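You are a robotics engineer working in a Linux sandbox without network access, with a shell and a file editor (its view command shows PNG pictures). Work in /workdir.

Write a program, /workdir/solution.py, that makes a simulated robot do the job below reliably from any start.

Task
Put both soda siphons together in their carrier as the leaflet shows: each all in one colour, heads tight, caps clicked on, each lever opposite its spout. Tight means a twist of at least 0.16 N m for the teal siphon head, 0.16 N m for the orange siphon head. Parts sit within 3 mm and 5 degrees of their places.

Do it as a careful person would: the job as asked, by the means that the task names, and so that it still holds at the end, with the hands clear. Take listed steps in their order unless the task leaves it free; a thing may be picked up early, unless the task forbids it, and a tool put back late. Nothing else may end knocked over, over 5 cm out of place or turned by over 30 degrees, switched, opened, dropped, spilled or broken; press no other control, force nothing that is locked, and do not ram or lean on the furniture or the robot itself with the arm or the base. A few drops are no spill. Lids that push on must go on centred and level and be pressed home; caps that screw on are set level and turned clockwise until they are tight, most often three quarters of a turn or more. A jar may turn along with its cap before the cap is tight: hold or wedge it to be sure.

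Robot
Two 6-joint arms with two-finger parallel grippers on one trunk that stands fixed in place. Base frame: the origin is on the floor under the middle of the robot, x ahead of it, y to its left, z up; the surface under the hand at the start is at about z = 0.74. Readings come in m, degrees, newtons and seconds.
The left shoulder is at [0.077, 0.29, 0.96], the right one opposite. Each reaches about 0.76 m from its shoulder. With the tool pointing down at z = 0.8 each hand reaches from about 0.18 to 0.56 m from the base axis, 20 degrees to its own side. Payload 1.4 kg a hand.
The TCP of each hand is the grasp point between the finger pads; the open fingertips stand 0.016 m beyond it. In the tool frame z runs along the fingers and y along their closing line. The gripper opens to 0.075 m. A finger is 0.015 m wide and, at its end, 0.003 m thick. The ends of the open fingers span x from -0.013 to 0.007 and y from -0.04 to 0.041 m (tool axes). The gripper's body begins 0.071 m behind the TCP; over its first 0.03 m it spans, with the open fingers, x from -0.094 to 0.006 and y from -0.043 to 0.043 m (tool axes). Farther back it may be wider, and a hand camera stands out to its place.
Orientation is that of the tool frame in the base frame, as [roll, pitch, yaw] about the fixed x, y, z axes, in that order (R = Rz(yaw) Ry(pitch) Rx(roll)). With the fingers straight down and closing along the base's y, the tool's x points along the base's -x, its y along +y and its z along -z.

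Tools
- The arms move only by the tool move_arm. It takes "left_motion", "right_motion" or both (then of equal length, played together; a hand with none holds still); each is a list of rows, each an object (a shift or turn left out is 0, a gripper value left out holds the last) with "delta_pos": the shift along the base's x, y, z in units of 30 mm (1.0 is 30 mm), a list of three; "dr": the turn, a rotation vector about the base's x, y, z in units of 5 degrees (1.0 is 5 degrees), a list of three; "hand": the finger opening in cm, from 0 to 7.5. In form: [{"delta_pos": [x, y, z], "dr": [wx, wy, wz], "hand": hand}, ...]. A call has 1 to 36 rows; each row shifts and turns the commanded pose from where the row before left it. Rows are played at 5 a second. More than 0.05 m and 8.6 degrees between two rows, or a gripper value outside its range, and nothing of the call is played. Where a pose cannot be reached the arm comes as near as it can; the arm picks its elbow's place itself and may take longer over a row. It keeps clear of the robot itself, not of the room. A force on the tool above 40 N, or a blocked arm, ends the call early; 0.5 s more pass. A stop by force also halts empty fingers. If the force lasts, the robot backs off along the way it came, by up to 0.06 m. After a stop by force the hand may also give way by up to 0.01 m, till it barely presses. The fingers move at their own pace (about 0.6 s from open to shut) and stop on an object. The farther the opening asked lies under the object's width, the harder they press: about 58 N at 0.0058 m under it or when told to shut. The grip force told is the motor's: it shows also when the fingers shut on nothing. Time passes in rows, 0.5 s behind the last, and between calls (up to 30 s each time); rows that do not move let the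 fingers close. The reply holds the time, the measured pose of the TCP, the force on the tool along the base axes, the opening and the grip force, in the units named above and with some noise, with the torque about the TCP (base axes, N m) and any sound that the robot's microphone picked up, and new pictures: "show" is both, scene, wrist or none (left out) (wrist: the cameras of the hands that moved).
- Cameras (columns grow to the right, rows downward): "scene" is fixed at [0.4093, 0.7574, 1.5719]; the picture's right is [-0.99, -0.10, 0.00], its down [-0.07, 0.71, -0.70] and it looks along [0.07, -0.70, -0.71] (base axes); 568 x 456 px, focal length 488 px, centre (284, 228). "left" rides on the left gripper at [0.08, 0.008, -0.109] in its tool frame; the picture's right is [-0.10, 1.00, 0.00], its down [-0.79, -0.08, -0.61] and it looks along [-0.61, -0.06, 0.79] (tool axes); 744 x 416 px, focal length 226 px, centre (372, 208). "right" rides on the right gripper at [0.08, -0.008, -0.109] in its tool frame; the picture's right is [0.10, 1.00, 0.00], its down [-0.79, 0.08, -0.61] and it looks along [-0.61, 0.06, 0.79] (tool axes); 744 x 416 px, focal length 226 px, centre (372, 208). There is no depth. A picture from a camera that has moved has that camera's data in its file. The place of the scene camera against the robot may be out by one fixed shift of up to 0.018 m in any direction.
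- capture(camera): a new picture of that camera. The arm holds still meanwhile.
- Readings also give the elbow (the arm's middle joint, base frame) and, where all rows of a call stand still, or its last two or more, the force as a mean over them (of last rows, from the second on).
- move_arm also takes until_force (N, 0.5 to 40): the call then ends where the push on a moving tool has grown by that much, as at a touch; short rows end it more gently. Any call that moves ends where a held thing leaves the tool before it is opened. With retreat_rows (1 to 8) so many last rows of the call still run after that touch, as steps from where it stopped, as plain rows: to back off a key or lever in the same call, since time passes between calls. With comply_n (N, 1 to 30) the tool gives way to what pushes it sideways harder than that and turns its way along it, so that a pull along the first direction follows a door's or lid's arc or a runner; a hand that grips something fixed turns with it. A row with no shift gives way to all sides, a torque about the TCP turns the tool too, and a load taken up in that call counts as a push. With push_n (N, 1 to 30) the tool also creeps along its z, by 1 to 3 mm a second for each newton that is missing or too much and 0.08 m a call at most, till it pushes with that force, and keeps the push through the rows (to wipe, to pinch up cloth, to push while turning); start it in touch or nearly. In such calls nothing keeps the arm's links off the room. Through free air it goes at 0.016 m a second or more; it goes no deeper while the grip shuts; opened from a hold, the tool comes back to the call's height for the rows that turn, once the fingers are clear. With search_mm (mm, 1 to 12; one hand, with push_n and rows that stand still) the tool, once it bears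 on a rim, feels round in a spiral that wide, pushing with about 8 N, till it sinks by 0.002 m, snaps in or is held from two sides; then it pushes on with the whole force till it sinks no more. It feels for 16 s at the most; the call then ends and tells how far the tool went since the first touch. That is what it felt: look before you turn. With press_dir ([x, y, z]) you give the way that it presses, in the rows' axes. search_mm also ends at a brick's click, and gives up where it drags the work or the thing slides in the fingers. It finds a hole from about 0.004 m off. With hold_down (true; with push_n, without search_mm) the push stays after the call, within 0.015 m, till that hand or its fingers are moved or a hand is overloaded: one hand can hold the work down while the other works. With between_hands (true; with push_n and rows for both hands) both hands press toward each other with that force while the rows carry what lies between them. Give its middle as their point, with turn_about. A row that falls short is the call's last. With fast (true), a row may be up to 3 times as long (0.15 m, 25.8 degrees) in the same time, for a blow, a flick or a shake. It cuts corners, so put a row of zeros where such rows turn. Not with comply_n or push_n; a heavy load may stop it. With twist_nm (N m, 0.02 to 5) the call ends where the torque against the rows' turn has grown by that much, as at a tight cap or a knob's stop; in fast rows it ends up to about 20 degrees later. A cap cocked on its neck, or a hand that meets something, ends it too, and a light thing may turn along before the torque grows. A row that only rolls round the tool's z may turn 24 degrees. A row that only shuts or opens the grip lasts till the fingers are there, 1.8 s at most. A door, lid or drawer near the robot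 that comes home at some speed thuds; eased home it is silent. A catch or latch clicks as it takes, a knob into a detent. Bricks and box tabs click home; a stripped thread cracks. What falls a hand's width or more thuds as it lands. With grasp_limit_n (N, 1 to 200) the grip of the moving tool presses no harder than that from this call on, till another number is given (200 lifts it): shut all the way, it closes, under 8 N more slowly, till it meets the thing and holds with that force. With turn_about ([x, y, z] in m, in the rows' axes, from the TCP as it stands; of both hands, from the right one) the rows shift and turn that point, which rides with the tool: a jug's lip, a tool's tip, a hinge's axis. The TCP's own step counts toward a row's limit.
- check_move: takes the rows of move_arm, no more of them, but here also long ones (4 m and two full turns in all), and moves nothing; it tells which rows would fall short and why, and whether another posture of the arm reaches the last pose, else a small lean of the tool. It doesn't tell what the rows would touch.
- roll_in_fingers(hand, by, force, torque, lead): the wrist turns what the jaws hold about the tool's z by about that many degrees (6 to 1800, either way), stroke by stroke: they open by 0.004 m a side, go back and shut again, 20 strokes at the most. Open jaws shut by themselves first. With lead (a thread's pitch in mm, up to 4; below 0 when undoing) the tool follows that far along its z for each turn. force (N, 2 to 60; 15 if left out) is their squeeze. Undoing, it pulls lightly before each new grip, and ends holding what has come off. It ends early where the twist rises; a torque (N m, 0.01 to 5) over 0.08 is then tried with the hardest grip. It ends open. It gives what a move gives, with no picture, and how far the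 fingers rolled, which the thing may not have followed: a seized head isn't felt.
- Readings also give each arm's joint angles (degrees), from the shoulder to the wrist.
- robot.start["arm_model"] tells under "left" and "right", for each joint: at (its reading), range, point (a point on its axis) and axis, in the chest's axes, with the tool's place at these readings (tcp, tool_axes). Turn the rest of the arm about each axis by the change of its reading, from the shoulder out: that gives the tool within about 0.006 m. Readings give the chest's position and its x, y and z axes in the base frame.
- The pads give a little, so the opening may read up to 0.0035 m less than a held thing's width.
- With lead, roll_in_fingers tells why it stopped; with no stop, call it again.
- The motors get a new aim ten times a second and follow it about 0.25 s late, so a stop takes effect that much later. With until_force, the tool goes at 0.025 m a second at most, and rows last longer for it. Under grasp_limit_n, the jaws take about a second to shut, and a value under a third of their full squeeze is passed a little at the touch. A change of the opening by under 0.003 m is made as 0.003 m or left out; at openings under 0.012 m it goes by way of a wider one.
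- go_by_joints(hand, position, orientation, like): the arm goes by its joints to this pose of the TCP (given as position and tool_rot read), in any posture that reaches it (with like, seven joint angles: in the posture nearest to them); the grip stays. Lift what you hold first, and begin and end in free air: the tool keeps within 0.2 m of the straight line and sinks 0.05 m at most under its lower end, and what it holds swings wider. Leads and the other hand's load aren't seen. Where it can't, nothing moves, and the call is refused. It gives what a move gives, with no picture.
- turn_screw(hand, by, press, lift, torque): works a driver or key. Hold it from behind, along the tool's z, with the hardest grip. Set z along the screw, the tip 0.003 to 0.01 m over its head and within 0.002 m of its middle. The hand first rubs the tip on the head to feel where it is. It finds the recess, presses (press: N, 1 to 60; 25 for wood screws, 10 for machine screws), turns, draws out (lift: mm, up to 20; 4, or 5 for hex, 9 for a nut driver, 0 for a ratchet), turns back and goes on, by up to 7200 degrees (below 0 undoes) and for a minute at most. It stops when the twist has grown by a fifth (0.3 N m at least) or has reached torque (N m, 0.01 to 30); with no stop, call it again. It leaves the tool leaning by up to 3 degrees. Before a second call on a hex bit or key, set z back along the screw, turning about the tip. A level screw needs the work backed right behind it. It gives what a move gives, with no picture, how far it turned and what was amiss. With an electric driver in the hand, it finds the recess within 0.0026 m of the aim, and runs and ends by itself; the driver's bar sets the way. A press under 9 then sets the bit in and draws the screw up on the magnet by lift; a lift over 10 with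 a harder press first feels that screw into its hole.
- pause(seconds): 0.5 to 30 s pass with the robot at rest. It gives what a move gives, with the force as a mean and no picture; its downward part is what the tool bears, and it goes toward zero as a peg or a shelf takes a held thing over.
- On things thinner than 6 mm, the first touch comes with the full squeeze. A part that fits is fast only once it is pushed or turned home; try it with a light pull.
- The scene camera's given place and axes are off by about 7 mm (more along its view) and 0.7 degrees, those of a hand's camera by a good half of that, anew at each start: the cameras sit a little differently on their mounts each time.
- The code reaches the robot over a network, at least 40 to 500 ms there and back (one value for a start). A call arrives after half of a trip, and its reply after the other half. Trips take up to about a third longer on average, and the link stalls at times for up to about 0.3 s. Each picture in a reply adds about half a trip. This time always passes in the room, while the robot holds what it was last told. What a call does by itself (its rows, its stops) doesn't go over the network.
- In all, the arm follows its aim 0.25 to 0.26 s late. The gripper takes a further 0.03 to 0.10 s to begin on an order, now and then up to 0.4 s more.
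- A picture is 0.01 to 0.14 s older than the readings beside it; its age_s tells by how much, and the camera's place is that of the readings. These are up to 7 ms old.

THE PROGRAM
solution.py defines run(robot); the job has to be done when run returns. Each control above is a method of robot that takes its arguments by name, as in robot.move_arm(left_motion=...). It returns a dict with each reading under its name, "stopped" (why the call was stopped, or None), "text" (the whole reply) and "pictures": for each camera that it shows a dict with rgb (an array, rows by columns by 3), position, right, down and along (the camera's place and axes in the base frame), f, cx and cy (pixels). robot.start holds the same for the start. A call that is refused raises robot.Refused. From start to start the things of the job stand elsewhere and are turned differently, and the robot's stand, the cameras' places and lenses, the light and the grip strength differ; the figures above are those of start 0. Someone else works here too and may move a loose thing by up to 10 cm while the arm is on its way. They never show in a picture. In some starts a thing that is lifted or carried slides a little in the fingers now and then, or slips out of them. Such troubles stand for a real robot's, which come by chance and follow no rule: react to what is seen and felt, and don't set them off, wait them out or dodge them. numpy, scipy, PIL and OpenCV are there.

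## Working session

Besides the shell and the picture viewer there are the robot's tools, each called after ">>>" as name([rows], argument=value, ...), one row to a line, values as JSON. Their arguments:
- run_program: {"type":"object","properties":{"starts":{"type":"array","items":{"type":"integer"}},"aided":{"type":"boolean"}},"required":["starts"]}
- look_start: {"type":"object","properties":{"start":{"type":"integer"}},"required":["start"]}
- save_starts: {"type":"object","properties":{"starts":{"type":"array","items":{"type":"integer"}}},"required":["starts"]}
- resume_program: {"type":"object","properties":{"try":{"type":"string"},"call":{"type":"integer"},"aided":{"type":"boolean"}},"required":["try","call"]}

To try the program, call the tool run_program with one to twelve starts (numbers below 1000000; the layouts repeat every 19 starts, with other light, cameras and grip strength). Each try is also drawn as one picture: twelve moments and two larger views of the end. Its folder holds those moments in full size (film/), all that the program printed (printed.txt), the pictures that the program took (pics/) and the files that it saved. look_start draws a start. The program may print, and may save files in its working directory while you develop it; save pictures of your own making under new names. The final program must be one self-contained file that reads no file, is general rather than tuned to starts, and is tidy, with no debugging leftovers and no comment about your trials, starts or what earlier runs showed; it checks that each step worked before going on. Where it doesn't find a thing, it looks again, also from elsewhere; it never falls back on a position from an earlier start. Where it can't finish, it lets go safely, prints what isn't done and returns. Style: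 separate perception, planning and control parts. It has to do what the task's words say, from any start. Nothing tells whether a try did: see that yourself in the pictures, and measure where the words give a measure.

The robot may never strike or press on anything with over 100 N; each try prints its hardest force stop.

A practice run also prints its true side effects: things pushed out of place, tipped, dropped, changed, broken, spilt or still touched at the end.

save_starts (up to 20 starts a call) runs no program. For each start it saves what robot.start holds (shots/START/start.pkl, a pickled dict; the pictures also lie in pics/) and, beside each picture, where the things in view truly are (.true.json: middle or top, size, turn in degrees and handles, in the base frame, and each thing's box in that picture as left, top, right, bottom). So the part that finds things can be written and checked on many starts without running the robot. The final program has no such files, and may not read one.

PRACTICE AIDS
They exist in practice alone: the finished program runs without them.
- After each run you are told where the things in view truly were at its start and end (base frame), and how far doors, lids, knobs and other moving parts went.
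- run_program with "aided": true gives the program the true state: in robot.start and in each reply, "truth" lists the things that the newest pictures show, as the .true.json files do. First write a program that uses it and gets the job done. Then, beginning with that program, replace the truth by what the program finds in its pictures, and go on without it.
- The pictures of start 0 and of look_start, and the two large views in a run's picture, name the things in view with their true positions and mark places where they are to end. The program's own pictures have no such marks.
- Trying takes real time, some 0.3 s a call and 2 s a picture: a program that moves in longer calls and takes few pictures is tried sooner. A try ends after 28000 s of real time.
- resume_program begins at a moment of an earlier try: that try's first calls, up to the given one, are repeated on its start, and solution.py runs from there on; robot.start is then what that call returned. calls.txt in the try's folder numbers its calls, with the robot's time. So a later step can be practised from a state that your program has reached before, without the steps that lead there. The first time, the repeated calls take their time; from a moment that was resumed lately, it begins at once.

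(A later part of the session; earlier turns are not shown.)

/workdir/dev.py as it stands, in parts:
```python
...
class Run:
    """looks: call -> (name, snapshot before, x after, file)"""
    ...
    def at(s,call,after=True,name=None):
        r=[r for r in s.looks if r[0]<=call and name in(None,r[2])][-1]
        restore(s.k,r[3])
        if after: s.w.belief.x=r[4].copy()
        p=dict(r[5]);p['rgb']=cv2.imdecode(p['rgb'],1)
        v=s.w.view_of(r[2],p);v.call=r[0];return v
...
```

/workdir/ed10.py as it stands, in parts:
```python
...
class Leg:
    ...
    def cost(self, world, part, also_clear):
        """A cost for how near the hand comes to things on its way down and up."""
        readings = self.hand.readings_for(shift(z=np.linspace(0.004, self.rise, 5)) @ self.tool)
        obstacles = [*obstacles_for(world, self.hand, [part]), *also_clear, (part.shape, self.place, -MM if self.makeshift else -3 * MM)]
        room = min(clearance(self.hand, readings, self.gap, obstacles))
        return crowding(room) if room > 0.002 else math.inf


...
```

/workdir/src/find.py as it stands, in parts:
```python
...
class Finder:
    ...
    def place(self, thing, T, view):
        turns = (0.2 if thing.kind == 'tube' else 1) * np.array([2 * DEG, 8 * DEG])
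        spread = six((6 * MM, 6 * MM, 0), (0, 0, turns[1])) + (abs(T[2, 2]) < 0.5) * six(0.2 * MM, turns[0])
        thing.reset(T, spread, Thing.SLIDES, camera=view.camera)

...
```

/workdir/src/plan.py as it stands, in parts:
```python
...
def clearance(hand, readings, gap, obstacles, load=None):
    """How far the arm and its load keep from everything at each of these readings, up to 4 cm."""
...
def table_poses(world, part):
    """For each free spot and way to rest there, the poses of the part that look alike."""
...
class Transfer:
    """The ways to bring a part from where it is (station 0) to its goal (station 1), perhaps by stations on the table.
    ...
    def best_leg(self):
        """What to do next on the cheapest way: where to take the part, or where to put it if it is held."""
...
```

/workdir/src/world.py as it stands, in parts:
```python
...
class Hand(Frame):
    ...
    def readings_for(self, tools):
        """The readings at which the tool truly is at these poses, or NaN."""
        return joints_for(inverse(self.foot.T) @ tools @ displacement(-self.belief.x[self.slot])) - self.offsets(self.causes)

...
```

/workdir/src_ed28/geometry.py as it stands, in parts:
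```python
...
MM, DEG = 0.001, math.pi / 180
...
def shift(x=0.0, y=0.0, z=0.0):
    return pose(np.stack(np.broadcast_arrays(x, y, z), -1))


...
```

>>> run_program(starts=[22,41,60,383,27,46,20,24,25,28,39,47], aided=true)

```text
start 22: the program ran to its end; ended at 236 s after 117 calls; force stops 0; side effects: none; picture: runs/038_start22/film.png
truly, at the start (base frame, m): teal siphon bottle middle [0.405, 0.448, 0.817], turned 5.0 degrees; rubber neck seal middle [0.539, 0.252, 0.747], turned -95.0 degrees; dip tube middle [0.504, -0.126, 0.819], turned -89.0 degrees; brass valve pin middle [0.434, 0.305, 0.756], turned 40.0 degrees; orange siphon bottle middle [0.377, 0.141, 0.817], turned -118.0 degrees; rubber neck seal middle [0.654, -0.139, 0.747], turned -45.0 degrees; dip tube middle [0.505, -0.19, 0.819], turned -89.0 degrees; brass valve pin middle [0.479, -0.062, 0.756], turned 176.0 degrees; teal siphon head middle [0.601, -0.28, 0.756], turned 86.0 degrees; teal lever cap middle [0.442, 0.022, 0.754], turned -153.0 degrees; orange siphon head middle [0.778, -0.176, 0.756], turned 141.0 degrees; orange lever cap middle [0.475, -0.296, 0.754], turned 141.0 degrees; tube stand middle [0.505, -0.158, 0.769], turned -89.0 degrees; siphon carrier middle [0.6, 0.07, 0.762], turned -90.0 degrees
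truly, at the end (base frame, m): teal siphon bottle middle [0.405, 0.448, 0.817], turned 5.0 degrees; rubber neck seal middle [0.539, 0.252, 0.747], turned -95.0 degrees; dip tube middle [0.504, -0.126, 0.819], turned -89.0 degrees; brass valve pin middle [0.434, 0.305, 0.756], turned 40.0 degrees; orange siphon bottle middle [0.377, 0.141, 0.817], turned -118.0 degrees; rubber neck seal middle [0.654, -0.139, 0.747], turned -45.0 degrees; dip tube middle [0.294, -0.289, 0.746], turned -90.0 degrees; brass valve pin middle [0.479, -0.062, 0.756], turned 176.0 degrees; teal siphon head middle [0.601, -0.28, 0.756], turned 86.0 degrees; teal lever cap middle [0.442, 0.022, 0.754], turned -153.0 degrees; orange siphon head middle [0.522, -0.423, 0.756], turned 63.0 degrees; orange lever cap middle [0.475, -0.296, 0.754], turned 141.0 degrees; tube stand middle [0.505, -0.158, 0.769], turned -89.0 degrees; siphon carrier middle [0.6, 0.07, 0.762], turned -90.0 degrees; soda siphon leaflet middle [0.865, 0.107, 0.873], turned -97.0 degrees
action: 117 calls, 235 s, real 464 s, cpu 45 s, 364 MB

start 41: the program ran to its end; ended at 223 s after 102 calls; force stops 0; side effects: none; picture: runs/038_start41/film.png
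truly, at the start (base frame, m): teal siphon bottle middle [0.405, 0.448, 0.817], turned 5.0 degrees; rubber neck seal middle [0.539, 0.252, 0.747], turned -95.0 degrees; dip tube middle [0.504, -0.126, 0.819], turned -89.0 degrees; brass valve pin middle [0.434, 0.305, 0.756], turned 40.0 degrees; orange siphon bottle middle [0.377, 0.141, 0.817], turned -118.0 degrees; rubber neck seal middle [0.654, -0.139, 0.747], turned -45.0 degrees; dip tube middle [0.505, -0.19, 0.819], turned -89.0 degrees; brass valve pin middle [0.479, -0.062, 0.756], turned 176.0 degrees; teal siphon head middle [0.601, -0.28, 0.756], turned 86.0 degrees; teal lever cap middle [0.442, 0.022, 0.754], turned -153.0 degrees; orange siphon head middle [0.778, -0.176, 0.756], turned 141.0 degrees; orange lever cap middle [0.475, -0.296, 0.754], turned 141.0 degrees; tube stand middle [0.505, -0.158, 0.769], turned -89.0 degrees
truly, at the end (base frame, m): teal siphon bottle middle [0.405, 0.448, 0.817], turned 5.0 degrees; rubber neck seal middle [0.539, 0.252, 0.747], turned -95.0 degrees; dip tube middle [0.504, -0.126, 0.819], turned -89.0 degrees; brass valve pin middle [0.434, 0.305, 0.756], turned 40.0 degrees; orange siphon bottle middle [0.377, 0.141, 0.817], turned -118.0 degrees; rubber neck seal middle [0.654, -0.139, 0.747], turned -45.0 degrees; dip tube middle [0.295, -0.284, 0.746], turned -90.0 degrees; brass valve pin middle [0.479, -0.062, 0.756], turned 176.0 degrees; teal siphon head middle [0.601, -0.28, 0.756], turned 86.0 degrees; teal lever cap middle [0.442, 0.022, 0.754], turned -153.0 degrees; orange siphon head middle [0.531, -0.442, 0.755], turned 25.0 degrees; orange lever cap middle [0.475, -0.296, 0.754], turned 141.0 degrees; tube stand middle [0.505, -0.158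, 0.769], turned -89.0 degrees
action: 102 calls, 223 s, real 421 s, cpu 50 s, 367 MB

start 60: the program ran to its end; ended at 259 s after 130 calls; force stops 1, the hardest at 40 N; side effects: none; picture: runs/038_start60/film.png
truly, at the start (base frame, m): teal siphon bottle middle [0.405, 0.448, 0.817], turned 5.0 degrees; rubber neck seal middle [0.539, 0.252, 0.747], turned -95.0 degrees; dip tube middle [0.504, -0.126, 0.819], turned -89.0 degrees; brass valve pin middle [0.434, 0.305, 0.756], turned 40.0 degrees; orange siphon bottle middle [0.377, 0.141, 0.817], turned -118.0 degrees; rubber neck seal middle [0.654, -0.139, 0.747], turned -45.0 degrees; dip tube middle [0.505, -0.19, 0.819], turned -89.0 degrees; brass valve pin middle [0.479, -0.062, 0.756], turned 176.0 degrees; teal siphon head middle [0.601, -0.28, 0.756], turned 86.0 degrees; teal lever cap middle [0.442, 0.022, 0.754], turned -153.0 degrees; orange siphon head middle [0.778, -0.176, 0.756], turned 141.0 degrees; orange lever cap middle [0.475, -0.296, 0.754], turned 141.0 degrees; tube stand middle [0.505, -0.158, 0.769], turned -89.0 degrees; siphon carrier middle [0.6, 0.07, 0.762], turned -90.0 degrees
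truly, at the end (base frame, m): teal siphon bottle middle [0.405, 0.448, 0.817], turned 5.0 degrees; rubber neck seal middle [0.539, 0.252, 0.747], turned -95.0 degrees; dip tube middle [0.504, -0.126, 0.819], turned -89.0 degrees; brass valve pin middle [0.434, 0.305, 0.756], turned 40.0 degrees; orange siphon bottle middle [0.377, 0.141, 0.817], turned -118.0 degrees; rubber neck seal middle [0.654, -0.139, 0.747], turned -45.0 degrees; dip tube middle [0.295, -0.292, 0.746], turned -90.0 degrees; brass valve pin middle [0.479, -0.062, 0.756], turned 176.0 degrees; teal siphon head middle [0.601, -0.28, 0.756], turned 86.0 degrees; teal lever cap middle [0.442, 0.022, 0.754], turned -153.0 degrees; orange siphon head middle [0.519, -0.424, 0.756], turned 61.0 degrees; orange lever cap middle [0.475, -0.296, 0.754], turned 141.0 degrees; tube stand middle [0.505, -0.158, 0.769], turned -89.0 degrees; siphon carrier middle [0.6, 0.07, 0.762], turned -90.0 degrees; soda siphon leaflet middle [0.865, 0.107, 0.873], turned -97.0 degrees
Setback: stopped in row 3 (right hand): the force on the tool passed its limit at 40 N (the readings are from after the stop); the commanded pose is now the measured one
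action: 130 calls, 259 s, real 515 s, cpu 47 s, 360 MB

start 383: the program ran to its end; ended at 235 s after 108 calls; force stops 0; side effects: none; picture: runs/038_start383/film.png
truly, at the start (base frame, m): teal siphon bottle middle [0.405, 0.448, 0.817], turned 5.0 degrees; rubber neck seal middle [0.539, 0.252, 0.747], turned -95.0 degrees; dip tube middle [0.504, -0.126, 0.819], turned -89.0 degrees; brass valve pin middle [0.434, 0.305, 0.756], turned 40.0 degrees; orange siphon bottle middle [0.377, 0.141, 0.817], turned -118.0 degrees; rubber neck seal middle [0.654, -0.139, 0.747], turned -45.0 degrees; dip tube middle [0.505, -0.19, 0.819], turned -89.0 degrees; brass valve pin middle [0.479, -0.062, 0.756], turned 176.0 degrees; teal siphon head middle [0.601, -0.28, 0.756], turned 86.0 degrees; teal lever cap middle [0.442, 0.022, 0.754], turned -153.0 degrees; orange siphon head middle [0.778, -0.176, 0.756], turned 141.0 degrees; orange lever cap middle [0.475, -0.296, 0.754], turned 141.0 degrees; tube stand middle [0.505, -0.158, 0.769], turned -89.0 degrees; siphon carrier middle [0.6, 0.07, 0.762], turned -90.0 degrees
truly, at the end (base frame, m): teal siphon bottle middle [0.405, 0.448, 0.817], turned 5.0 degrees; rubber neck seal middle [0.539, 0.252, 0.747], turned -95.0 degrees; dip tube middle [0.505, -0.126, 0.819], turned -89.0 degrees; brass valve pin middle [0.434, 0.305, 0.756], turned 40.0 degrees; orange siphon bottle middle [0.377, 0.141, 0.817], turned -118.0 degrees; rubber neck seal middle [0.654, -0.139, 0.747], turned -45.0 degrees; dip tube middle [0.3, -0.295, 0.746], turned -91.0 degrees; brass valve pin middle [0.479, -0.062, 0.756], turned 176.0 degrees; teal siphon head middle [0.601, -0.28, 0.756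], turned 86.0 degrees; teal lever cap middle [0.442, 0.022, 0.754], turned -153.0 degrees; orange siphon head middle [0.396, -0.359, 0.755], turned 53.0 degrees; orange lever cap middle [0.475, -0.296, 0.754], turned 141.0 degrees; siphon carrier middle [0.6, 0.07, 0.762], turned -90.0 degrees; tube stand middle [0.505, -0.158, 0.769], turned -89.0 degrees; soda siphon leaflet middle [0.865, 0.107, 0.873], turned -97.0 degrees
action: 108 calls, 235 s, real 468 s, cpu 54 s, 425 MB

start 27: the program ran to its end; ended at 271 s after 98 calls; force stops 0; side effects: none; picture: runs/038_start27/film.png
truly, at the start (base frame, m): teal siphon bottle middle [0.444, 0.383, 0.817], turned -128.0 degrees; rubber neck seal middle [0.431, 0.067, 0.747], turned 159.0 degrees; dip tube middle [0.492, -0.031, 0.819], turned -84.0 degrees; brass valve pin middle [0.505, 0.022, 0.756], turned 135.0 degrees; orange siphon bottle middle [0.428, 0.239, 0.817], turned -142.0 degrees; rubber neck seal middle [0.636, 0.414, 0.747], turned -61.0 degrees; dip tube middle [0.498, -0.095, 0.819], turned -84.0 degrees; brass valve pin middle [0.427, 0.114, 0.756], turned -59.0 degrees; teal siphon head middle [0.485, -0.205, 0.756], turned 117.0 degrees; teal lever cap middle [0.576, -0.34, 0.754], turned -112.0 degrees; orange siphon head middle [0.635, -0.007, 0.756], turned -180.0 degrees; orange lever cap middle [0.646, -0.131, 0.754], turned 66.0 degrees; tube stand middle [0.495, -0.063, 0.769], turned -84.0 degrees; siphon carrier middle [0.6, 0.17, 0.762], turned -90.0 degrees
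truly, at the end (base frame, m): teal siphon bottle middle [0.444, 0.383, 0.817], turned -128.0 degrees; rubber neck seal middle [0.431, 0.067, 0.747], turned 159.0 degrees; dip tube middle [0.312, 0.321, 0.746], turned 1.0 degrees; brass valve pin middle [0.505, 0.022, 0.756], turned 135.0 degrees; orange siphon bottle middle [0.428, 0.239, 0.817], turned -142.0 degrees; rubber neck seal middle [0.636, 0.414, 0.747], turned -61.0 degrees; dip tube middle [0.498, -0.095, 0.819], turned -84.0 degrees; brass valve pin middle [0.427, 0.114, 0.756], turned -59.0 degrees; teal siphon head middle [0.485, -0.205, 0.756], turned 117.0 degrees; teal lever cap middle [0.576, -0.34, 0.754], turned -112.0 degrees; orange siphon head middle [0.552, 0.006, 0.755], turned 129.0 degrees; orange lever cap middle [0.361, -0.129, 0.754], turned 89.0 degrees; tube stand middle [0.495, -0.063, 0.769], turned -84.0 degrees; siphon carrier middle [0.6, 0.17, 0.762], turned -90.0 degrees; soda siphon leaflet middle [0.889, 0.14, 0.873], turned -103.0 degrees
action: 98 calls, 271 s, real 585 s, cpu 135 s, 390 MB

start 46: the program ran to its end; ended at 124 s after 47 calls; force stops 0; side effects: none; picture: runs/038_start46/film.png
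truly, at the start (base frame, m): teal siphon bottle middle [0.444, 0.383, 0.817], turned -128.0 degrees; rubber neck seal middle [0.431, 0.067, 0.747], turned 159.0 degrees; dip tube middle [0.492, -0.031, 0.819], turned -84.0 degrees; brass valve pin middle [0.505, 0.022, 0.756], turned 135.0 degrees; orange siphon bottle middle [0.428, 0.239, 0.817], turned -142.0 degrees; rubber neck seal middle [0.636, 0.414, 0.747], turned -61.0 degrees; dip tube middle [0.498, -0.095, 0.819], turned -84.0 degrees; brass valve pin middle [0.427, 0.114, 0.756], turned -59.0 degrees; teal siphon head middle [0.485, -0.205, 0.756], turned 117.0 degrees; teal lever cap middle [0.576, -0.34, 0.754], turned -112.0 degrees; orange siphon head middle [0.635, -0.007, 0.756], turned -180.0 degrees; orange lever cap middle [0.646, -0.131, 0.754], turned 66.0 degrees; tube stand middle [0.495, -0.063, 0.769], turned -84.0 degrees; siphon carrier middle [0.6, 0.17, 0.762], turned -90.0 degrees
truly, at the end (base frame, m): teal siphon bottle middle [0.444, 0.383, 0.817], turned -128.0 degrees; rubber neck seal middle [0.431, 0.067, 0.747], turned 159.0 degrees; dip tube middle [0.492, -0.031, 0.819], turned -84.0 degrees; brass valve pin middle [0.505, 0.022, 0.756], turned 135.0 degrees; orange siphon bottle middle [0.428, 0.239, 0.817], turned -142.0 degrees; rubber neck seal middle [0.636, 0.414, 0.747], turned -61.0 degrees; dip tube middle [0.498, -0.095, 0.819], turned -84.0 degrees; brass valve pin middle [0.427, 0.114, 0.756], turned -59.0 degrees; teal siphon head middle [0.485, -0.205, 0.756], turned 117.0 degrees; teal lever cap middle [0.576, -0.34, 0.754], turned -112.0 degrees; orange siphon head middle [0.635, -0.007, 0.756], turned -180.0 degrees; orange lever cap middle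 [0.359, -0.267, 0.754], turned 77.0 degrees; tube stand middle [0.495, -0.063, 0.769], turned -84.0 degrees
action: 47 calls, 124 s, real 274 s, cpu 40 s, 364 MB

start 20: the program ran to its end; ended at 151 s after 86 calls; force stops 0; side effects: none; picture: runs/038_start20/film.png
truly, at the start (base frame, m): teal siphon bottle middle [0.526, 0.494, 0.817], turned 115.0 degrees; rubber neck seal middle [0.458, 0.333, 0.747], turned -131.0 degrees; dip tube middle [0.599, -0.089, 0.819], turned -98.0 degrees; brass valve pin middle [0.387, -0.023, 0.756], turned -84.0 degrees; orange siphon bottle middle [0.337, 0.138, 0.817], turned -58.0 degrees; rubber neck seal middle [0.405, 0.263, 0.747], turned 148.0 degrees; dip tube middle [0.59, -0.153, 0.819], turned -98.0 degrees; brass valve pin middle [0.498, 0.24, 0.756], turned -63.0 degrees; teal siphon head middle [0.481, 0.023, 0.756], turned 12.0 degrees; teal lever cap middle [0.482, 0.118, 0.754], turned -131.0 degrees; orange siphon head middle [0.283, -0.196, 0.756], turned -145.0 degrees; orange lever cap middle [0.413, -0.092, 0.754], turned 161.0 degrees; siphon carrier middle [0.6, 0.17, 0.762], turned -90.0 degrees
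truly, at the end (base frame, m): teal siphon bottle middle [0.6, 0.232, 0.829], turned 100.0 degrees; rubber neck seal middle [0.458, 0.333, 0.747], turned -131.0 degrees; dip tube middle [0.599, -0.089, 0.819], turned -98.0 degrees; brass valve pin middle [0.387, -0.023, 0.756], turned -84.0 degrees; orange siphon bottle middle [0.337, 0.138, 0.817], turned -58.0 degrees; rubber neck seal middle [0.405, 0.263, 0.747], turned 148.0 degrees; dip tube middle [0.59, -0.153, 0.819], turned -98.0 degrees; brass valve pin middle [0.498, 0.24, 0.756], turned -63.0 degrees; teal siphon head middle [0.481, 0.023, 0.756], turned 12.0 degrees; teal lever cap middle [0.357, 0.431, 0.754], turned -90.0 degrees; orange siphon head middle [0.283, -0.196, 0.756], turned -145.0 degrees; orange lever cap middle [0.413, -0.092, 0.754], turned 161.0 degrees; siphon carrier middle [0.6, 0.17, 0.762], turned -90.0 degrees
Setback: no leg
action: 86 calls, 151 s, real 289 s, cpu 25 s, 345 MB

start 24: the program ran to its end; ended at 147 s after 84 calls; force stops 0; side effects: none; picture: runs/038_start24/film.png
truly, at the start (base frame, m): teal siphon bottle middle [0.321, 0.178, 0.817], turned 81.0 degrees; rubber neck seal middle [0.62, 0.263, 0.747], turned -106.0 degrees; dip tube middle [0.486, -0.11, 0.819], turned -90.0 degrees; brass valve pin middle [0.51, 0.122, 0.756], turned -146.0 degrees; orange siphon bottle middle [0.499, 0.335, 0.817], turned -110.0 degrees; rubber neck seal middle [0.493, 0.244, 0.747], turned 115.0 degrees; dip tube middle [0.486, -0.174, 0.819], turned -90.0 degrees; brass valve pin middle [0.525, -0.266, 0.756], turned -128.0 degrees; teal siphon head middle [0.384, -0.197, 0.756], turned 138.0 degrees; teal lever cap middle [0.644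, -0.152, 0.754], turned -108.0 degrees; orange siphon head middle [0.468, -0.327, 0.756], turned -176.0 degrees; orange lever cap middle [0.471, 0.037, 0.754], turned 43.0 degrees; tube stand middle [0.486, -0.142, 0.769], turned -90.0 degrees; siphon carrier middle [0.6, 0.07, 0.762], turned -90.0 degrees
truly, at the end (base frame, m): teal siphon bottle middle [0.599, 0.131, 0.829], turned 125.0 degrees; rubber neck seal middle [0.62, 0.263, 0.747], turned -106.0 degrees; dip tube middle [0.486, -0.11, 0.819], turned -90.0 degrees; brass valve pin middle [0.51, 0.122, 0.756], turned -146.0 degrees; orange siphon bottle middle [0.499, 0.335, 0.817], turned -110.0 degrees; rubber neck seal middle [0.291, 0.013, 0.747], turned -155.0 degrees; dip tube middle [0.486, -0.174, 0.819], turned -90.0 degrees; brass valve pin middle [0.525, -0.266, 0.756], turned -128.0 degrees; teal siphon head middle [0.384, -0.197, 0.756], turned 138.0 degrees; teal lever cap middle [0.644, -0.152, 0.754], turned -108.0 degrees; orange siphon head middle [0.468, -0.327, 0.756], turned -176.0 degrees; tube stand middle [0.486, -0.142, 0.769], turned -90.0 degrees; siphon carrier middle [0.6, 0.07, 0.762], turned -90.0 degrees
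Setback: no leg
action: 84 calls, 147 s, real 311 s, cpu 31 s, 350 MB

start 25: the program ran to its end; ended at 258 s after 121 calls; force stops 0; side effects: soda valve1 is still touched; picture: runs/038_start25/film.png
truly, at the start (base frame, m): teal siphon bottle middle [0.504, 0.135, 0.817], turned 48.0 degrees; rubber neck seal middle [0.331, 0.07, 0.747], turned -35.0 degrees; dip tube middle [0.389, -0.304, 0.819], turned -94.0 degrees; brass valve pin middle [0.355, -0.167, 0.756], turned 117.0 degrees; orange siphon bottle middle [0.279, 0.155, 0.817], turned 113.0 degrees; rubber neck seal middle [0.413, -0.18, 0.747], turned 92.0 degrees; dip tube middle [0.385, -0.368, 0.819], turned -94.0 degrees; brass valve pin middle [0.464, -0.329, 0.756], turned 170.0 degrees; teal siphon head middle [0.281, -0.544, 0.756], turned 134.0 degrees; teal lever cap middle [0.533, -0.309, 0.754], turned -82.0 degrees; orange siphon head middle [0.477, -0.559, 0.756], turned 17.0 degrees; orange lever cap middle [0.624, -0.395, 0.754], turned 172.0 degrees; tube stand middle [0.387, -0.336, 0.769], turned -94.0 degrees; siphon carrier middle [0.5, -0.13, 0.762], turned -90.0 degrees
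truly, at the end (base frame, m): teal siphon bottle middle [0.501, -0.068, 0.829], turned 33.0 degrees; rubber neck seal middle [0.331, 0.07, 0.747], turned -35.0 degrees; dip tube middle [0.389, -0.304, 0.819], turned -94.0 degrees; brass valve pin middle [0.355, -0.167, 0.756], turned 117.0 degrees; orange siphon bottle middle [0.501, -0.192, 0.829], turned 55.0 degrees; rubber neck seal middle [0.413, -0.18, 0.747], turned 92.0 degrees; dip tube middle [0.385, -0.368, 0.819], turned -94.0 degrees; brass valve pin middle [0.463, -0.329, 0.799], turned 170.0 degrees; teal siphon head middle [0.281, -0.544, 0.756], turned 134.0 degrees; teal lever cap middle [0.533, -0.309, 0.754], turned -82.0 degrees; orange siphon head middle [0.477, -0.559, 0.756], turned 17.0 degrees; orange lever cap middle [0.624, -0.395, 0.754], turned 172.0 degrees; tube stand middle [0.387, -0.336, 0.769], turned -94.0 degrees; siphon carrier middle [0.5, -0.13, 0.762], turned -90.0 degrees; soda siphon leaflet middle [0.76, -0.099, 0.873], turned -70.0 degrees
Setback: no leg
Setback: there is nowhere to put the brass pin down
Setback: there is nowhere to put the brass pin down
Setback: there is nowhere to put the brass pin down
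action: 121 calls, 258 s, real 468 s, cpu 31 s, 350 MB

start 28: the program ran to its end; ended at 142 s after 86 calls; force stops 0; side effects: none; picture: runs/038_start28/film.png
truly, at the start (base frame, m): teal siphon bottle middle [0.367, 0.195, 0.817], turned 176.0 degrees; rubber neck seal middle [0.499, 0.161, 0.747], turned -10.0 degrees; dip tube middle [0.494, -0.119, 0.819], turned -92.0 degrees; brass valve pin middle [0.487, 0.043, 0.756], turned 86.0 degrees; orange siphon bottle middle [0.61, 0.331, 0.817], turned -28.0 degrees; rubber neck seal middle [0.386, 0.413, 0.747], turned -69.0 degrees; dip tube middle [0.492, -0.183, 0.819], turned -92.0 degrees; brass valve pin middle [0.562, -0.145, 0.756], turned -77.0 degrees; teal siphon head middle [0.614, -0.263, 0.756], turned -165.0 degrees; teal lever cap middle [0.434, -0.04, 0.754], turned -70.0 degrees; orange siphon head middle [0.55, -0.38, 0.756], turned -56.0 degrees; orange lever cap middle [0.319, -0.149, 0.754], turned 114.0 degrees; siphon carrier middle [0.6, 0.07, 0.762], turned -90.0 degrees; tube stand middle [0.493, -0.151, 0.769], turned -92.0 degrees
truly, at the end (base frame, m): teal siphon bottle middle [0.6, 0.132, 0.829], turned 176.0 degrees; rubber neck seal middle [0.499, 0.161, 0.747], turned -10.0 degrees; dip tube middle [0.494, -0.119, 0.819], turned -92.0 degrees; brass valve pin middle [0.35, 0.21, 0.756], turned 42.0 degrees; orange siphon bottle middle [0.61, 0.331, 0.817], turned -28.0 degrees; rubber neck seal middle [0.386, 0.413, 0.747], turned -69.0 degrees; dip tube middle [0.492, -0.183, 0.819], turned -92.0 degrees; brass valve pin middle [0.562, -0.145, 0.756], turned -77.0 degrees; teal siphon head middle [0.614, -0.263, 0.756], turned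 -165.0 degrees; teal lever cap middle [0.434, -0.04, 0.754], turned -70.0 degrees; orange siphon head middle [0.55, -0.38, 0.756], turned -56.0 degrees; orange lever cap middle [0.319, -0.149, 0.754], turned 114.0 degrees; siphon carrier middle [0.6, 0.07, 0.762], turned -90.0 degrees; tube stand middle [0.493, -0.151, 0.769], turned -92.0 degrees
Setback: no leg
action: 86 calls, 142 s, real 293 s, cpu 31 s, 344 MB

start 39: the program ran to its end; ended at 222 s after 121 calls; force stops 0; side effects: none; picture: runs/038_start39/film.png
truly, at the start (base frame, m): teal siphon bottle middle [0.526, 0.494, 0.817], turned 115.0 degrees; rubber neck seal middle [0.458, 0.333, 0.747], turned -131.0 degrees; dip tube middle [0.599, -0.089, 0.819], turned -98.0 degrees; brass valve pin middle [0.387, -0.023, 0.756], turned -84.0 degrees; orange siphon bottle middle [0.337, 0.138, 0.817], turned -58.0 degrees; rubber neck seal middle [0.405, 0.263, 0.747], turned 148.0 degrees; dip tube middle [0.59, -0.153, 0.819], turned -98.0 degrees; brass valve pin middle [0.498, 0.24, 0.756], turned -63.0 degrees; teal siphon head middle [0.481, 0.023, 0.756], turned 12.0 degrees; teal lever cap middle [0.482, 0.118, 0.754], turned -131.0 degrees; orange siphon head middle [0.283, -0.196, 0.756], turned -145.0 degrees; orange lever cap middle [0.413, -0.092, 0.754], turned 161.0 degrees; siphon carrier middle [0.6, 0.17, 0.762], turned -90.0 degrees
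truly, at the end (base frame, m): teal siphon bottle middle [0.6, 0.23, 0.829], turned 99.0 degrees; rubber neck seal middle [0.458, 0.333, 0.747], turned -131.0 degrees; dip tube middle [0.599, -0.089, 0.819], turned -98.0 degrees; brass valve pin middle [0.387, -0.023, 0.756], turned -84.0 degrees; orange siphon bottle middle [0.601, 0.108, 0.829], turned -44.0 degrees; rubber neck seal middle [0.294, 0.349, 0.747], turned -3.0 degrees; brass valve pin middle [0.498, 0.24, 0.756], turned -63.0 degrees; teal siphon head middle [0.481, 0.023, 0.756], turned 12.0 degrees; teal lever cap middle [0.482, 0.118, 0.754], turned -131.0 degrees; orange siphon head middle [0.283, -0.196, 0.756], turned -145.0 degrees; orange lever cap middle [0.413, -0.092, 0.754], turned 161.0 degrees; tube stand middle [0.594, -0.121, 0.769], turned -98.0 degrees; siphon carrier middle [0.6, 0.17, 0.762], turned -90.0 degrees; soda siphon leaflet middle [0.864, 0.212, 0.873], turned -110.0 degrees
Setback: no leg
action: 121 calls, 221 s, real 438 s, cpu 31 s, 349 MB

start 47: the program ran to its end; ended at 220 s after 132 calls; force stops 0; side effects: none; picture: runs/038_start47/film.png
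truly, at the start (base frame, m): teal siphon bottle middle [0.367, 0.195, 0.817], turned 176.0 degrees; rubber neck seal middle [0.5, 0.16, 0.747], turned -10.0 degrees; dip tube middle [0.494, -0.119, 0.819], turned -92.0 degrees; brass valve pin middle [0.487, 0.043, 0.756], turned 86.0 degrees; orange siphon bottle middle [0.61, 0.33, 0.817], turned -28.0 degrees; rubber neck seal middle [0.386, 0.413, 0.747], turned -69.0 degrees; dip tube middle [0.492, -0.183, 0.819], turned -92.0 degrees; brass valve pin middle [0.562, -0.146, 0.756], turned -77.0 degrees; teal siphon head middle [0.614, -0.264, 0.756], turned -165.0 degrees; teal lever cap middle [0.433, -0.04, 0.754], turned -70.0 degrees; orange siphon head middle [0.55, -0.38, 0.756], turned -56.0 degrees; orange lever cap middle [0.319, -0.149, 0.754], turned 114.0 degrees; siphon carrier middle [0.6, 0.07, 0.762], turned -90.0 degrees; tube stand middle [0.493, -0.151, 0.769], turned -92.0 degrees
truly, at the end (base frame, m): teal siphon bottle middle [0.599, 0.132, 0.829], turned 176.0 degrees; rubber neck seal middle [0.304, 0.238, 0.747], turned 68.0 degrees; dip tube middle [0.494, -0.119, 0.819], turned -92.0 degrees; brass valve pin middle [0.487, 0.043, 0.756], turned 86.0 degrees; orange siphon bottle middle [0.6, 0.008, 0.829], turned -50.0 degrees; rubber neck seal middle [0.386, 0.413, 0.747], turned -69.0 degrees; dip tube middle [0.492, -0.183, 0.819], turned -92.0 degrees; brass valve pin middle [0.562, -0.146, 0.756], turned -77.0 degrees; teal siphon head middle [0.614, -0.264, 0.756], turned -165.0 degrees; teal lever cap middle [0.433, -0.04, 0.754], turned -70.0 degrees; orange siphon head middle [0.55, -0.38, 0.756], turned -56.0 degrees; orange lever cap middle [0.319, -0.149,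 0.754], turned 114.0 degrees; tube stand middle [0.493, -0.151, 0.769], turned -92.0 degrees; siphon carrier middle [0.6, 0.07, 0.762], turned -90.0 degrees; soda siphon leaflet middle [0.796, 0.076, 0.873], turned -92.0 degrees
Setback: no leg
action: 132 calls, 220 s, real 438 s, cpu 37 s, 350 MB
```

```bash
cd /workdir && cat l.py; grep -n "SETBACK" runs/038_start60/log.txt runs/038_start25/log.txt; grep -n -B25 -A12 "SETBACK" runs/038_start60/log.txt | cut -c1-230
```

```text
"""l.py run first last [width] [regex]: log lines, compact"""
import sys,glob,re
f=sorted(glob.glob(f'/workdir/runs/{sys.argv[1]}*'))[0]+'/log.txt';W=int(sys.argv[4]) if len(sys.argv)>4 else 150
for l in open(f):
    m=re.match(r'\s*(\d+)\s+([\d.]+) +(.*)',l)
    if m and int(sys.argv[2])<=int(m[1])<=int(sys.argv[3]) and (len(sys.argv)<6 or re.search(sys.argv[5],m[3])):
        t=re.sub(r'\s+',' ',m[3]).replace('[ ','[').replace('-0.0','0').replace('0.0 ','0 ')
        t=re.sub(r'^run (\w)\w+ (\d+) rows miss \[.*?\]',r'run \1 \2',t);t=re.sub(r'^look (\w)\w+ cam',r'look \1',t)
        print(m[1],t[:W])
runs/038_start60/log.txt:187:  97  210.9       SETBACK stopped in row 3 (right hand): the force on the tool passed its limit at 40 N (the readings are from after the stop); the commanded pose is now the measured one
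runs/038_start25/log.txt:188: 119  253.1     SETBACK there is nowhere to put the brass pin down
runs/038_start25/log.txt:194: 120  255.7     SETBACK there is nowhere to put the brass pin down
runs/038_start25/log.txt:200: 121  258.2     SETBACK there is nowhere to put the brass pin down
162-  86  191.2         find orange head ['0.67/90', '0.60/90', '0.60/107', '0.60/107', '0.60/90', '0.59/90', '0.55/90', '0.52/107', '0.51/107', '0.47/107', '0.40/0'] [ 0.7  -0.17  0.76]
163-  86  191.2         trial 0.55 [0.97 0.26 0.  ]
164-  86  191.2         trial 0.23 [-0.97 -0.26  0.  ]
165-  86  191.2         trial 0.29 [ 0.92  0.25 -0.29]
166-  86  191.2         trial 0.36 [ 0.83  0.48 -0.29]
167-  86  191.2         trial 0.57 [1. 0. 0.]
168-  86  191.2         trial 0.59 [0.87 0.5  0.  ]
169-  86  191.2         trial 0.23 [-0.87 -0.5   0.  ]
170-  86  191.2         trial 0.33 [ 0.96  0.   -0.29]
171-  86  191.2         trial 0.21 [ 0.68  0.68 -0.29]
172-  86  191.2         trial 0.18 [-0.92 -0.25 -0.29]
173-  86  191.2         trial 0.09 [0. 0. 1.]
174-  86  191.2       closer True [ 0.72 -0.15  0.76] [0.99 0.15 0.02]
175-  86  191.2     raked to [ 0.72 -0.15  0.76] [0.99 0.15 0.02]
176-  86  191.2 STEP action
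177-  86  191.2   TRUTH teal siphon head [0.601, -0.28, 0.756] yaw 86.0 tilt 90 [0.727, 0.786] {}
178-  86  191.2   TRUTH orange siphon head [0.719, -0.153, 0.755] yaw 98.0 tilt 90 [0.723, 0.788] {}
179-  86  191.2   take_anyhow orange head
180-  86  191.2     take orange head right lean 135 at [ 0.7  -0.17  0.76] q [ 8. 73. 50.  7. 12. -9.]
181-  89  201.6       run right 17 rows miss [0.1 0.1 0.1 0.3 0.1 0. ] [-1.9  0.5 -3.0 -0.0  0.5  0.1]
182-  90  201.6       look right cam 1.3mm 0.13deg wcarrier:248/99^1.3 ohead:325/99^2.4 rseal:308/99^1.2
183-  90  201.6       trim 0 calls [ 1.1 -1.4  4.5 -0.3 -0.7 -0.1] -> [ 1.1 -1.4  4.5 -0.3 -0.7 -0.1] True
184-  91  204.3       run right 4 rows miss [-0.1  0.6 -0.3  0.1  0.3 -0.2] [-0.8 -0.2 -4.4  0.3  0.5 -0.0]
185-  92  204.3       look right cam 1.2mm 0.07deg wcarrier:243/99^10.3 ohead:333/97^1.4 rseal:298/99^1.2
186-  95  208.6         TEXT ['stopped in row 3 (right hand): the force on the tool passed its limit at 40 N (the readings are from after the stop); the commanded pose is now the measured one']
187:  97  210.9       SETBACK stopped in row 3 (right hand): the force on the tool passed its limit at 40 N (the readings are from after the stop); the commanded pose is now the measured one
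188-  97  210.9 STEP action
189-  97  210.9   recover 
190-  99  215.5     run right 5 rows miss [-0.   0.  -1.1  0.6 -0.   0. ] [ 2.7 -0.1  5.9  0.1 -0.5 -0.0]
191-  99  215.5   TRUTH teal siphon head [0.601, -0.28, 0.756] yaw 86.0 tilt 90 [0.727, 0.786] {}
192-  99  215.5   TRUTH orange siphon head [0.719, -0.153, 0.755] yaw 98.0 tilt 90 [0.723, 0.788] {}
193-  99  215.5   take_anyhow orange head
194-  99  215.5     take orange head right lean 135 at [ 0.7  -0.17  0.76] q [ 8. 72. 51.  7. 12. -8.]
195- 102  220.8       run right 8 rows miss [-0.   0.2 -0.1  0.6 -0.2 -0.1] [-1.8 -1.0 -3.2 -0.1  0.7 -0.3]
196- 103  220.8       look right cam 0.9mm 0.25deg wcarrier:186/98^4.7 ohead:299/99 rseal:275/99
197- 103  220.8       trim 0 calls [ 1.0  1.3  3.1 -0.3 -0.6  0.2] -> [ 1.0  1.3  3.1 -0.3 -0.6  0.2] True
198- 104  223.5       run right 4 rows miss [-0.2 -0.2  0.6 -0.   0.2 -0.3] [-1.8 -2.2 -1.5  0.3  0.5 -0.3]
199- 105  223.5       look right cam 0.4mm 0.18deg wcarrier:200/99 ohead:336/98 rseal:297/99
```

```bash
cd /workdir && grep -n -B22 -A8 "SETBACK there is nowhere" runs/038_start25/log.txt | head -60 | cut -c1-230; cat dev.py; cat t99.py
```

```text
166- 103  220.4     shows_in orange bottle in wood carrier
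167- 104  220.4       look right cam 1.2mm 0.03deg wcarrier:179/99^1.1 tbottle:348/99^1.1 obottle:410/99^1.8 ocap:46/99^1.2
168- 105  220.4       look left cam 0.2mm 0.02deg wcarrier:81/99 tbottle:568/99 obottle:220/99 bstand:236/99 wtube:140/99 wtube:54/96 thead:72/98 ohead:88/99 rseal:140/99 bpin:128/99
169- 105  220.4     shows True
170- 105  220.4   confirmed True [ 0.5  0.4  0.4 -0.1 -0.1 -0.0] [([0.501, -0.192, 0.829], 0, 55.0, 0.752)]
171- 105  220.4 STEP drop
172- 105  220.4   take_anyhow brass pin
173- 105  220.4     take brass pin right lean 0 at [ 0.45 -0.33  0.74] q [-11.  42.  96.  39.   2. -78.]
174- 108  233.1       run right 32 rows miss [-0.   0.2  0.   0.  -0.2 -0.1] [-0.8 -0.5 -1.8 -0.1  0.3 -0.2]
175- 109  233.1       look right cam 1.2mm 0.34deg wcarrier:39/99^1.3 bstand:467/99 wtube:610/99^1.1 wtube:322/99 tcap:130/99 ocap:132/99 bpin:104/99
176- 109  233.1       trim 0 calls [-1.3  0.8  2.5  0.4 -0.1  0.1] -> [-1.3  0.8  2.5  0.4 -0.1  0.1] True
177- 110  236.8       run right 5 rows miss [ 0.1  0.2 -0.2  0.1 -0.1 -0.3] [ 0.5  0.5 -0.7 -0.0  0.1 -0.2]
178- 111  236.8       look right cam 0.4mm 0.07deg wcarrier:63/99 bstand:548/99 wtube:368/99 wtube:171/99 tcap:182/99 ocap:161/99 bpin:134/99
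179- 115  243.5       trim 4 calls [-0.3 -0.1 -4.0  0.1 -0.1  0.1] -> [ 0.3  0.6 -0.7  0.1 -0.3  0.1] True
180- 116  246.0       fingers (0, 25) 14.8
181- 117  248.6       run right 5 rows miss [-0.2 -0.1  0.5 -0.3  0.   0. ] [-2.1 -0.7 -1.4  0.1  0.2 -0.2]
182- 118  248.6       look right cam 1.4mm 0.09deg wcarrier:39/99^1.8 bstand:531/99^1.8 wtube:603/99^1.8 wtube:300/99^1.9 tcap:129/99^2.0 ocap:136/99^2.2 bpin:78/98
183- 118  248.6 STEP action
184- 118  248.6   recover 
185- 119  253.1   TRUTH brass valve pin [0.355, -0.167, 0.756] yaw 117.0 tilt 0 [0.74, 0.772] {}
186- 119  253.1   TRUTH brass valve pin [0.463, -0.329, 0.799] yaw 170.0 tilt 0 [0.783, 0.815] {}
187- 119  253.1   put_aside 
188: 119  253.1     SETBACK there is nowhere to put the brass pin down
189- 119  253.1 STEP action
190- 119  253.1   recover 
191- 120  255.7   TRUTH brass valve pin [0.355, -0.167, 0.756] yaw 117.0 tilt 0 [0.74, 0.772] {}
192- 120  255.7   TRUTH brass valve pin [0.463, -0.329, 0.799] yaw 170.0 tilt 0 [0.783, 0.815] {}
193- 120  255.7   put_aside 
194: 120  255.7     SETBACK there is nowhere to put the brass pin down
195- 120  255.7 STEP action
196- 120  255.7   recover 
197- 121  258.2   TRUTH brass valve pin [0.355, -0.167, 0.756] yaw 117.0 tilt 0 [0.74, 0.772] {}
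198- 121  258.2   TRUTH brass valve pin [0.463, -0.329, 0.799] yaw 170.0 tilt 0 [0.783, 0.815] {}
199- 121  258.2   put_aside 
200: 121  258.2     SETBACK there is nowhere to put the brass pin down
201- 121  258.2 END 10:13:16
import pickle,sys,json,os,time,glob
for _n in 'geometry shapes parts view world find plan control job'.split():
    exec(compile(open(f'/workdir/src/{_n}.py').read(),f'/workdir/src/{_n}.py','exec'))
_s=open('/workdir/src/debug.py').read()
exec(_s[_s.index('def mmdeg'):_s.index('class Spy')])
from PIL import Image,ImageDraw
np.set_printoptions(precision=2,suppress=True,linewidth=170)
def draw(view,items,sc=2,crop=None,rot=True,block=(),label=None,count=400):
    im=Image.fromarray(np.clip(view.rgb,0,255).astype(np.uint8))
    l,t,r,b=[int(v) for v in (crop if crop is not None else (0,0,*view.size))]
    im=im.crop((l,t,r,b)).resize((int((r-l)*sc),int((b-t)*sc)),Image.BICUBIC);d=ImageDraw.Draw(im)
    os_=[Outline(view,s,T,count=count) for s,T in items]
    if os_: drop_hidden(view,os_,[(s,T,0) for s,T in list(items)+list(block)])
    for o in os_:
        for u,rim in zip(o.pixels,o.rim):
            x,y=(u+0.5-[l,t])*sc
            d.rectangle((x-.5,y-.5,x+.5,y+.5),fill=(0,255,0) if rim else (0,120,255))
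    im=im.rotate(180) if rot else im
    if label is not None: ImageDraw.Draw(im).text((3,3),str(label),fill=(255,255,0))
    return im
def grid(ims,cols,fn='/workdir/v/a.png'):
    w=max(i.width for i in ims);h=max(i.height for i in ims)
    M=Image.new('RGB',(w*cols,h*((len(ims)+cols-1)//cols)))
    for k,i in enumerate(ims): M.paste(i,(k%cols*w,k//cols*h))
    M.save(fn)
def around(view,X,r):
    u,z=view.project(np.array(X));k=r*view.f/z
    return (u[0]-k,u[1]-k,u[0]+k,u[1]+k),k
def loadpic(png):
    j=json.load(open(png[:-4]+'.json'));j['rgb']=np.array(Image.open(png).convert('RGB'));return j
def truth_poses(tr):
    out=[]
    for t in tr:
        n=t['name'].split();kind=n[-1];col=n[0] if n[0] in('teal','orange') else None
        c=np.array(t['centre']);yaw=t['yaw']*DEG
        if kind=='leaflet': T=pose([c[0],c[1],TABLE])@turn('z',yaw+math.pi/2)@shift(x=-0.0965)
        elif kind=='carrier': T=pose([c[0],c[1],TABLE])@turn('z',yaw+math.pi/2)
        elif kind=='cap': T=pose([c[0],c[1],TABLE])@turn('z',yaw-math.pi/2)@shift(x=0.015)
        elif kind=='head': T=pose(c)@turn('z',yaw-math.pi/2)@turn('y',math.pi/2)@turn('z',70*DEG)@shift(-0.0155,0,-0.028)
        else: T=pose([c[0],c[1],t['foot_top_z'][0]])@turn('z',yaw)
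        out.append((kind,col,T))
    return out
def seed(w,tr,sig=1.0):
    for kind,col,T in truth_poses(tr):
        t=next(t for t in w.things if t.kind==kind and not t.found and col in(None,t.colour))
        if kind=='carrier': w.table_edge=T[1,3]-0.64
        t.reset(T,Thing.SLIDES*sig*(6 if kind in('head','cap') else 1),Thing.SLIDES)
def show(w,v,sc=1,crop=None,label=None,marks=True):
    v.T=v.camera.T
    return draw(v,[(t.shape,t.T) for t in w.known()] if marks else [],sc,crop,v.name!='scene',[(s,T) for s,T,m in w.robot_bodies(v)],label)
def zoom(w,v,X,r,size=400,label=None,marks=True):
    v.T=v.camera.T;c,k=around(v,X,r);c=[int(x) for x in c];c[2]=c[0]+int(2*k);c[3]=c[1]+int(2*k)
    return show(w,v,size/int(2*k),c,label,marks)
class Stub:
    Refused=ValueError
    def __init__(s,start): s.start=start
class Run:
    """looks: call -> (name, snapshot before, x after, file)"""
    def __init__(s,run):
        run=sorted(glob.glob(f'/workdir/runs/{run}*'))[0].split('/')[-1]
        s.name=run;s.R=list(records(run));s.k=Assembler(Stub(s.R[0][2]));s.w=s.k.world
        s.looks=[r for r in s.R if r[1]=='look']
        s.calls={r[0]:r for r in s.R if r[1]=='call'}
    def at(s,call,after=True,name=None):
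        r=[r for r in s.looks if r[0]<=call and name in(None,r[2])][-1]
        restore(s.k,r[3])
        if after: s.w.belief.x=r[4].copy()
        p=dict(r[5]);p['rgb']=cv2.imdecode(p['rgb'],1)
        v=s.w.view_of(r[2],p);v.call=r[0];return v
    def thing(s,name,i=0): return [t for t in s.w.things if name in t.name][i]
exec(open('/workdir/dev.py').read())
def parts(h,q,gap):
    frames=h.frames(q[None]);out={}
    for n,(joint,own) in zip(['upper','fore','wristA','wristB','body','fingers'],[*LINK_BALLS,(6,BODY_BALLS),(6,hand_balls(gap)[len(BODY_BALLS):])]):
        p=carry(frames[0,joint],own[:,:3]);x,y,z=p.T
        d=np.max([x-0.17,abs(y)-0.45,z-0.885],0)-own[:,3];k=d.argmin()
        out[n]=(round(d[k]/MM),np.round(p[k],3).tolist())
    return out
for name,c,side in (('037_start383',636,'right'),('037_start397',722,'right')):
    r=Run(name);r.at(c);h=r.w.hands[side]
    q=h.joints_in(r.calls[c][4]);print(name,np.round(q/DEG),parts(h,q,h.gap))
print(open('runs/037_start397/log.txt').read().split('STEP fit brass pin')[2][:900])
# the closest approaches to the stand in all calls of 037 that weren't stopped
res=[]
for d in sorted(glob.glob('runs/037_start*')):
    r=Run(d[5:]);r.at(30)
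    for c,x in r.calls.items():
        if x[2]=='go_by_joints':
            h=r.w.hands[x[3]['hand']];q=h.joints_in(x[4]);P=parts(h,q,0.04);n=min(list(P)[1:],key=lambda n:P[n][0]);res.append((P[n][0],n,d[9:],c,np.round(q/DEG).tolist()))
for x in sorted(res)[:12]:print(x)
```

```bash
cd /workdir && cat > t100.py <<'EOF'
exec(open('/workdir/dev.py').read())
r=Run('038_start25');r.at(118);w=r.w;p=w.pins[0] if w.pins[0].parent else w.pins[1]
print([ (q.parent and q.parent.name,q.middle) for q in w.pins], p.firm, p.lean/DEG)
tables=table_poses(w,p);print(len(tables),[t[0][:2,3] for t in tables])
t=Transfer(w,p,np.concatenate(tables),(0,0.045))
m=t.hold==t.held;print(m.sum(),np.sort(t.cost[m])[:10])
print(t.best_leg())
for e in np.nonzero(m)[0][np.argsort(t.cost[m])][:5]:
    leg=t.leg(e);obs=t.obstacles[leg.hand]
    readings=leg.hand.readings_for(shift(z=np.linspace(0.004,leg.rise,5))@leg.tool)
    print(leg.place[:3,3],leg.gap,np.round(readings[0]/DEG),clearance(leg.hand,readings,leg.gap,obs)/MM,clearance(leg.hand,readings,leg.gap,[])/MM,clearance(leg.hand,readings,leg.gap,[(p.shape,leg.place,-3*MM)])/MM)
r=Run('038_start60')
for c in range(91,98):
    x=r.calls[c];print(c,x[2],{k:v for k,v in x[3].items() if 'motion' not in k},[x[4].get(k) for k in ('right_position','right_wrist_force','right_joint angles','right_elbow')], x[3].get('right_motion',[None])[:4] if c>92 else '')
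EOF
python3 t100.py
```

```text
[('right hand', array([ 0.45, -0.33,  0.8 ])), (None, array([ 0.35, -0.17,  0.76]))] True 3.7119933145193946
12 [array([0.48, 0.15]), array([0.53, 0.2 ]), array([0.43, 0.2 ]), array([0.35, 0.23]), array([0.48, 0.25]), array([0.4 , 0.28]), array([0.3 , 0.28]), array([0.53, 0.3 ]), array([0.45, 0.33]), array([0.35, 0.33]), array([0.4 , 0.38]), array([0.5 , 0.38])]
0 []
None
91 move_arm {} [[0.7076, -0.1675, 0.7845], [4.7, 0.9, -0.4], [8.0, 70.6, 0.0, 50.9, 9.0, 78.0, 8.6], [0.326, -0.2629, 1.048]] 
92 capture {'camera': 'right'} [None, None, None, None] 
93 move_arm {} [[0.7067, -0.1696, 0.7733], [-5.8, -0.1, 0.1], [8.0, 71.8, 0.0, 50.8, 8.5, 78.4, 7.8], [0.328, -0.262, 1.0421]] [{'delta_pos': [-0.0900079976594026, -0.29144014569350657, -1.3644891997743234], 'dr': [-0.5684189830166925, 0.16321182270588439, -0.05696909032882461]}, {'delta_pos': [0.08773039210637028, 0.18534796831007525, 1.001580825151514], 'dr': [0.41851610052131893, -0.11484837581869964, 0.03500026094391613]}]
94 move_arm {} [[0.7175, -0.1675, 0.7901], [-2.2, 0.1, 1.8], [7.9, 71.8, 0.0, 48.5, 8.3, 78.1, 8.1], [0.328, -0.2631, 1.0432]] [{'delta_pos': [0.47267484118112735, 0.23182135118274644, 1.3282078863861402], 'dr': [0.5291934617125814, -0.9435307720363708, 0.0743442767972883]}, {'delta_pos': [-0.4414237231150235, -0.21621261904365696, -1.3731966255873482], 'dr': [-0.4711877996509779, 0.9038839532456389, -0.07164610300163085]}]
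95 move_arm {} [[0.7104, -0.1668, 0.7731], [6.9, 1.2, -0.4], [8.0, 73.5, 0.0, 47.3, 10.3, 77.6, 7.7], [0.33, -0.262, 1.0351]] [{'delta_pos': [-0.7269429099231932, -0.011991860611360039, -1.3449851312350316], 'dr': [-0.14209267683111915, 1.1416473355496133, 0.35721090354361484]}, {'delta_pos': [0.42935833357243824, 0.016784206081790765, 0.7359712484019612], 'dr': [0.06774678597105357, -0.5975385819453684, -0.1490065080612902]}, {'delta_pos': [0.3999217761851822, 0.012573889844442559, 0.7593474959151127], 'dr': [0.07607360340333845, -0.5973438350884485, -0.14976739434690697]}]
96 pause {'seconds': 0.5} [[0.7105, -0.1668, 0.7733], [7.2, 1.5, 0.9], [8.0, 73.5, 0.0, 47.4, 10.3, 77.6, 7.7], [0.33, -0.262, 1.0351]] [None]
97 go_by_joints {'hand': 'right', 'position': [0.7105, -0.1668, 0.7733], 'orientation': [159.4, 46.7, 177.0], 'like': [8.0, 73.5, 0.0, 47.4, 10.3, 77.6, 7.7]} [[0.7102, -0.1664, 0.7733], [-0.3, -0.7, 0.7], [8.0, 73.4, 0.0, 47.5, 10.2, 77.6, 7.7], [0.33, -0.262, 1.0351]] [None]
```

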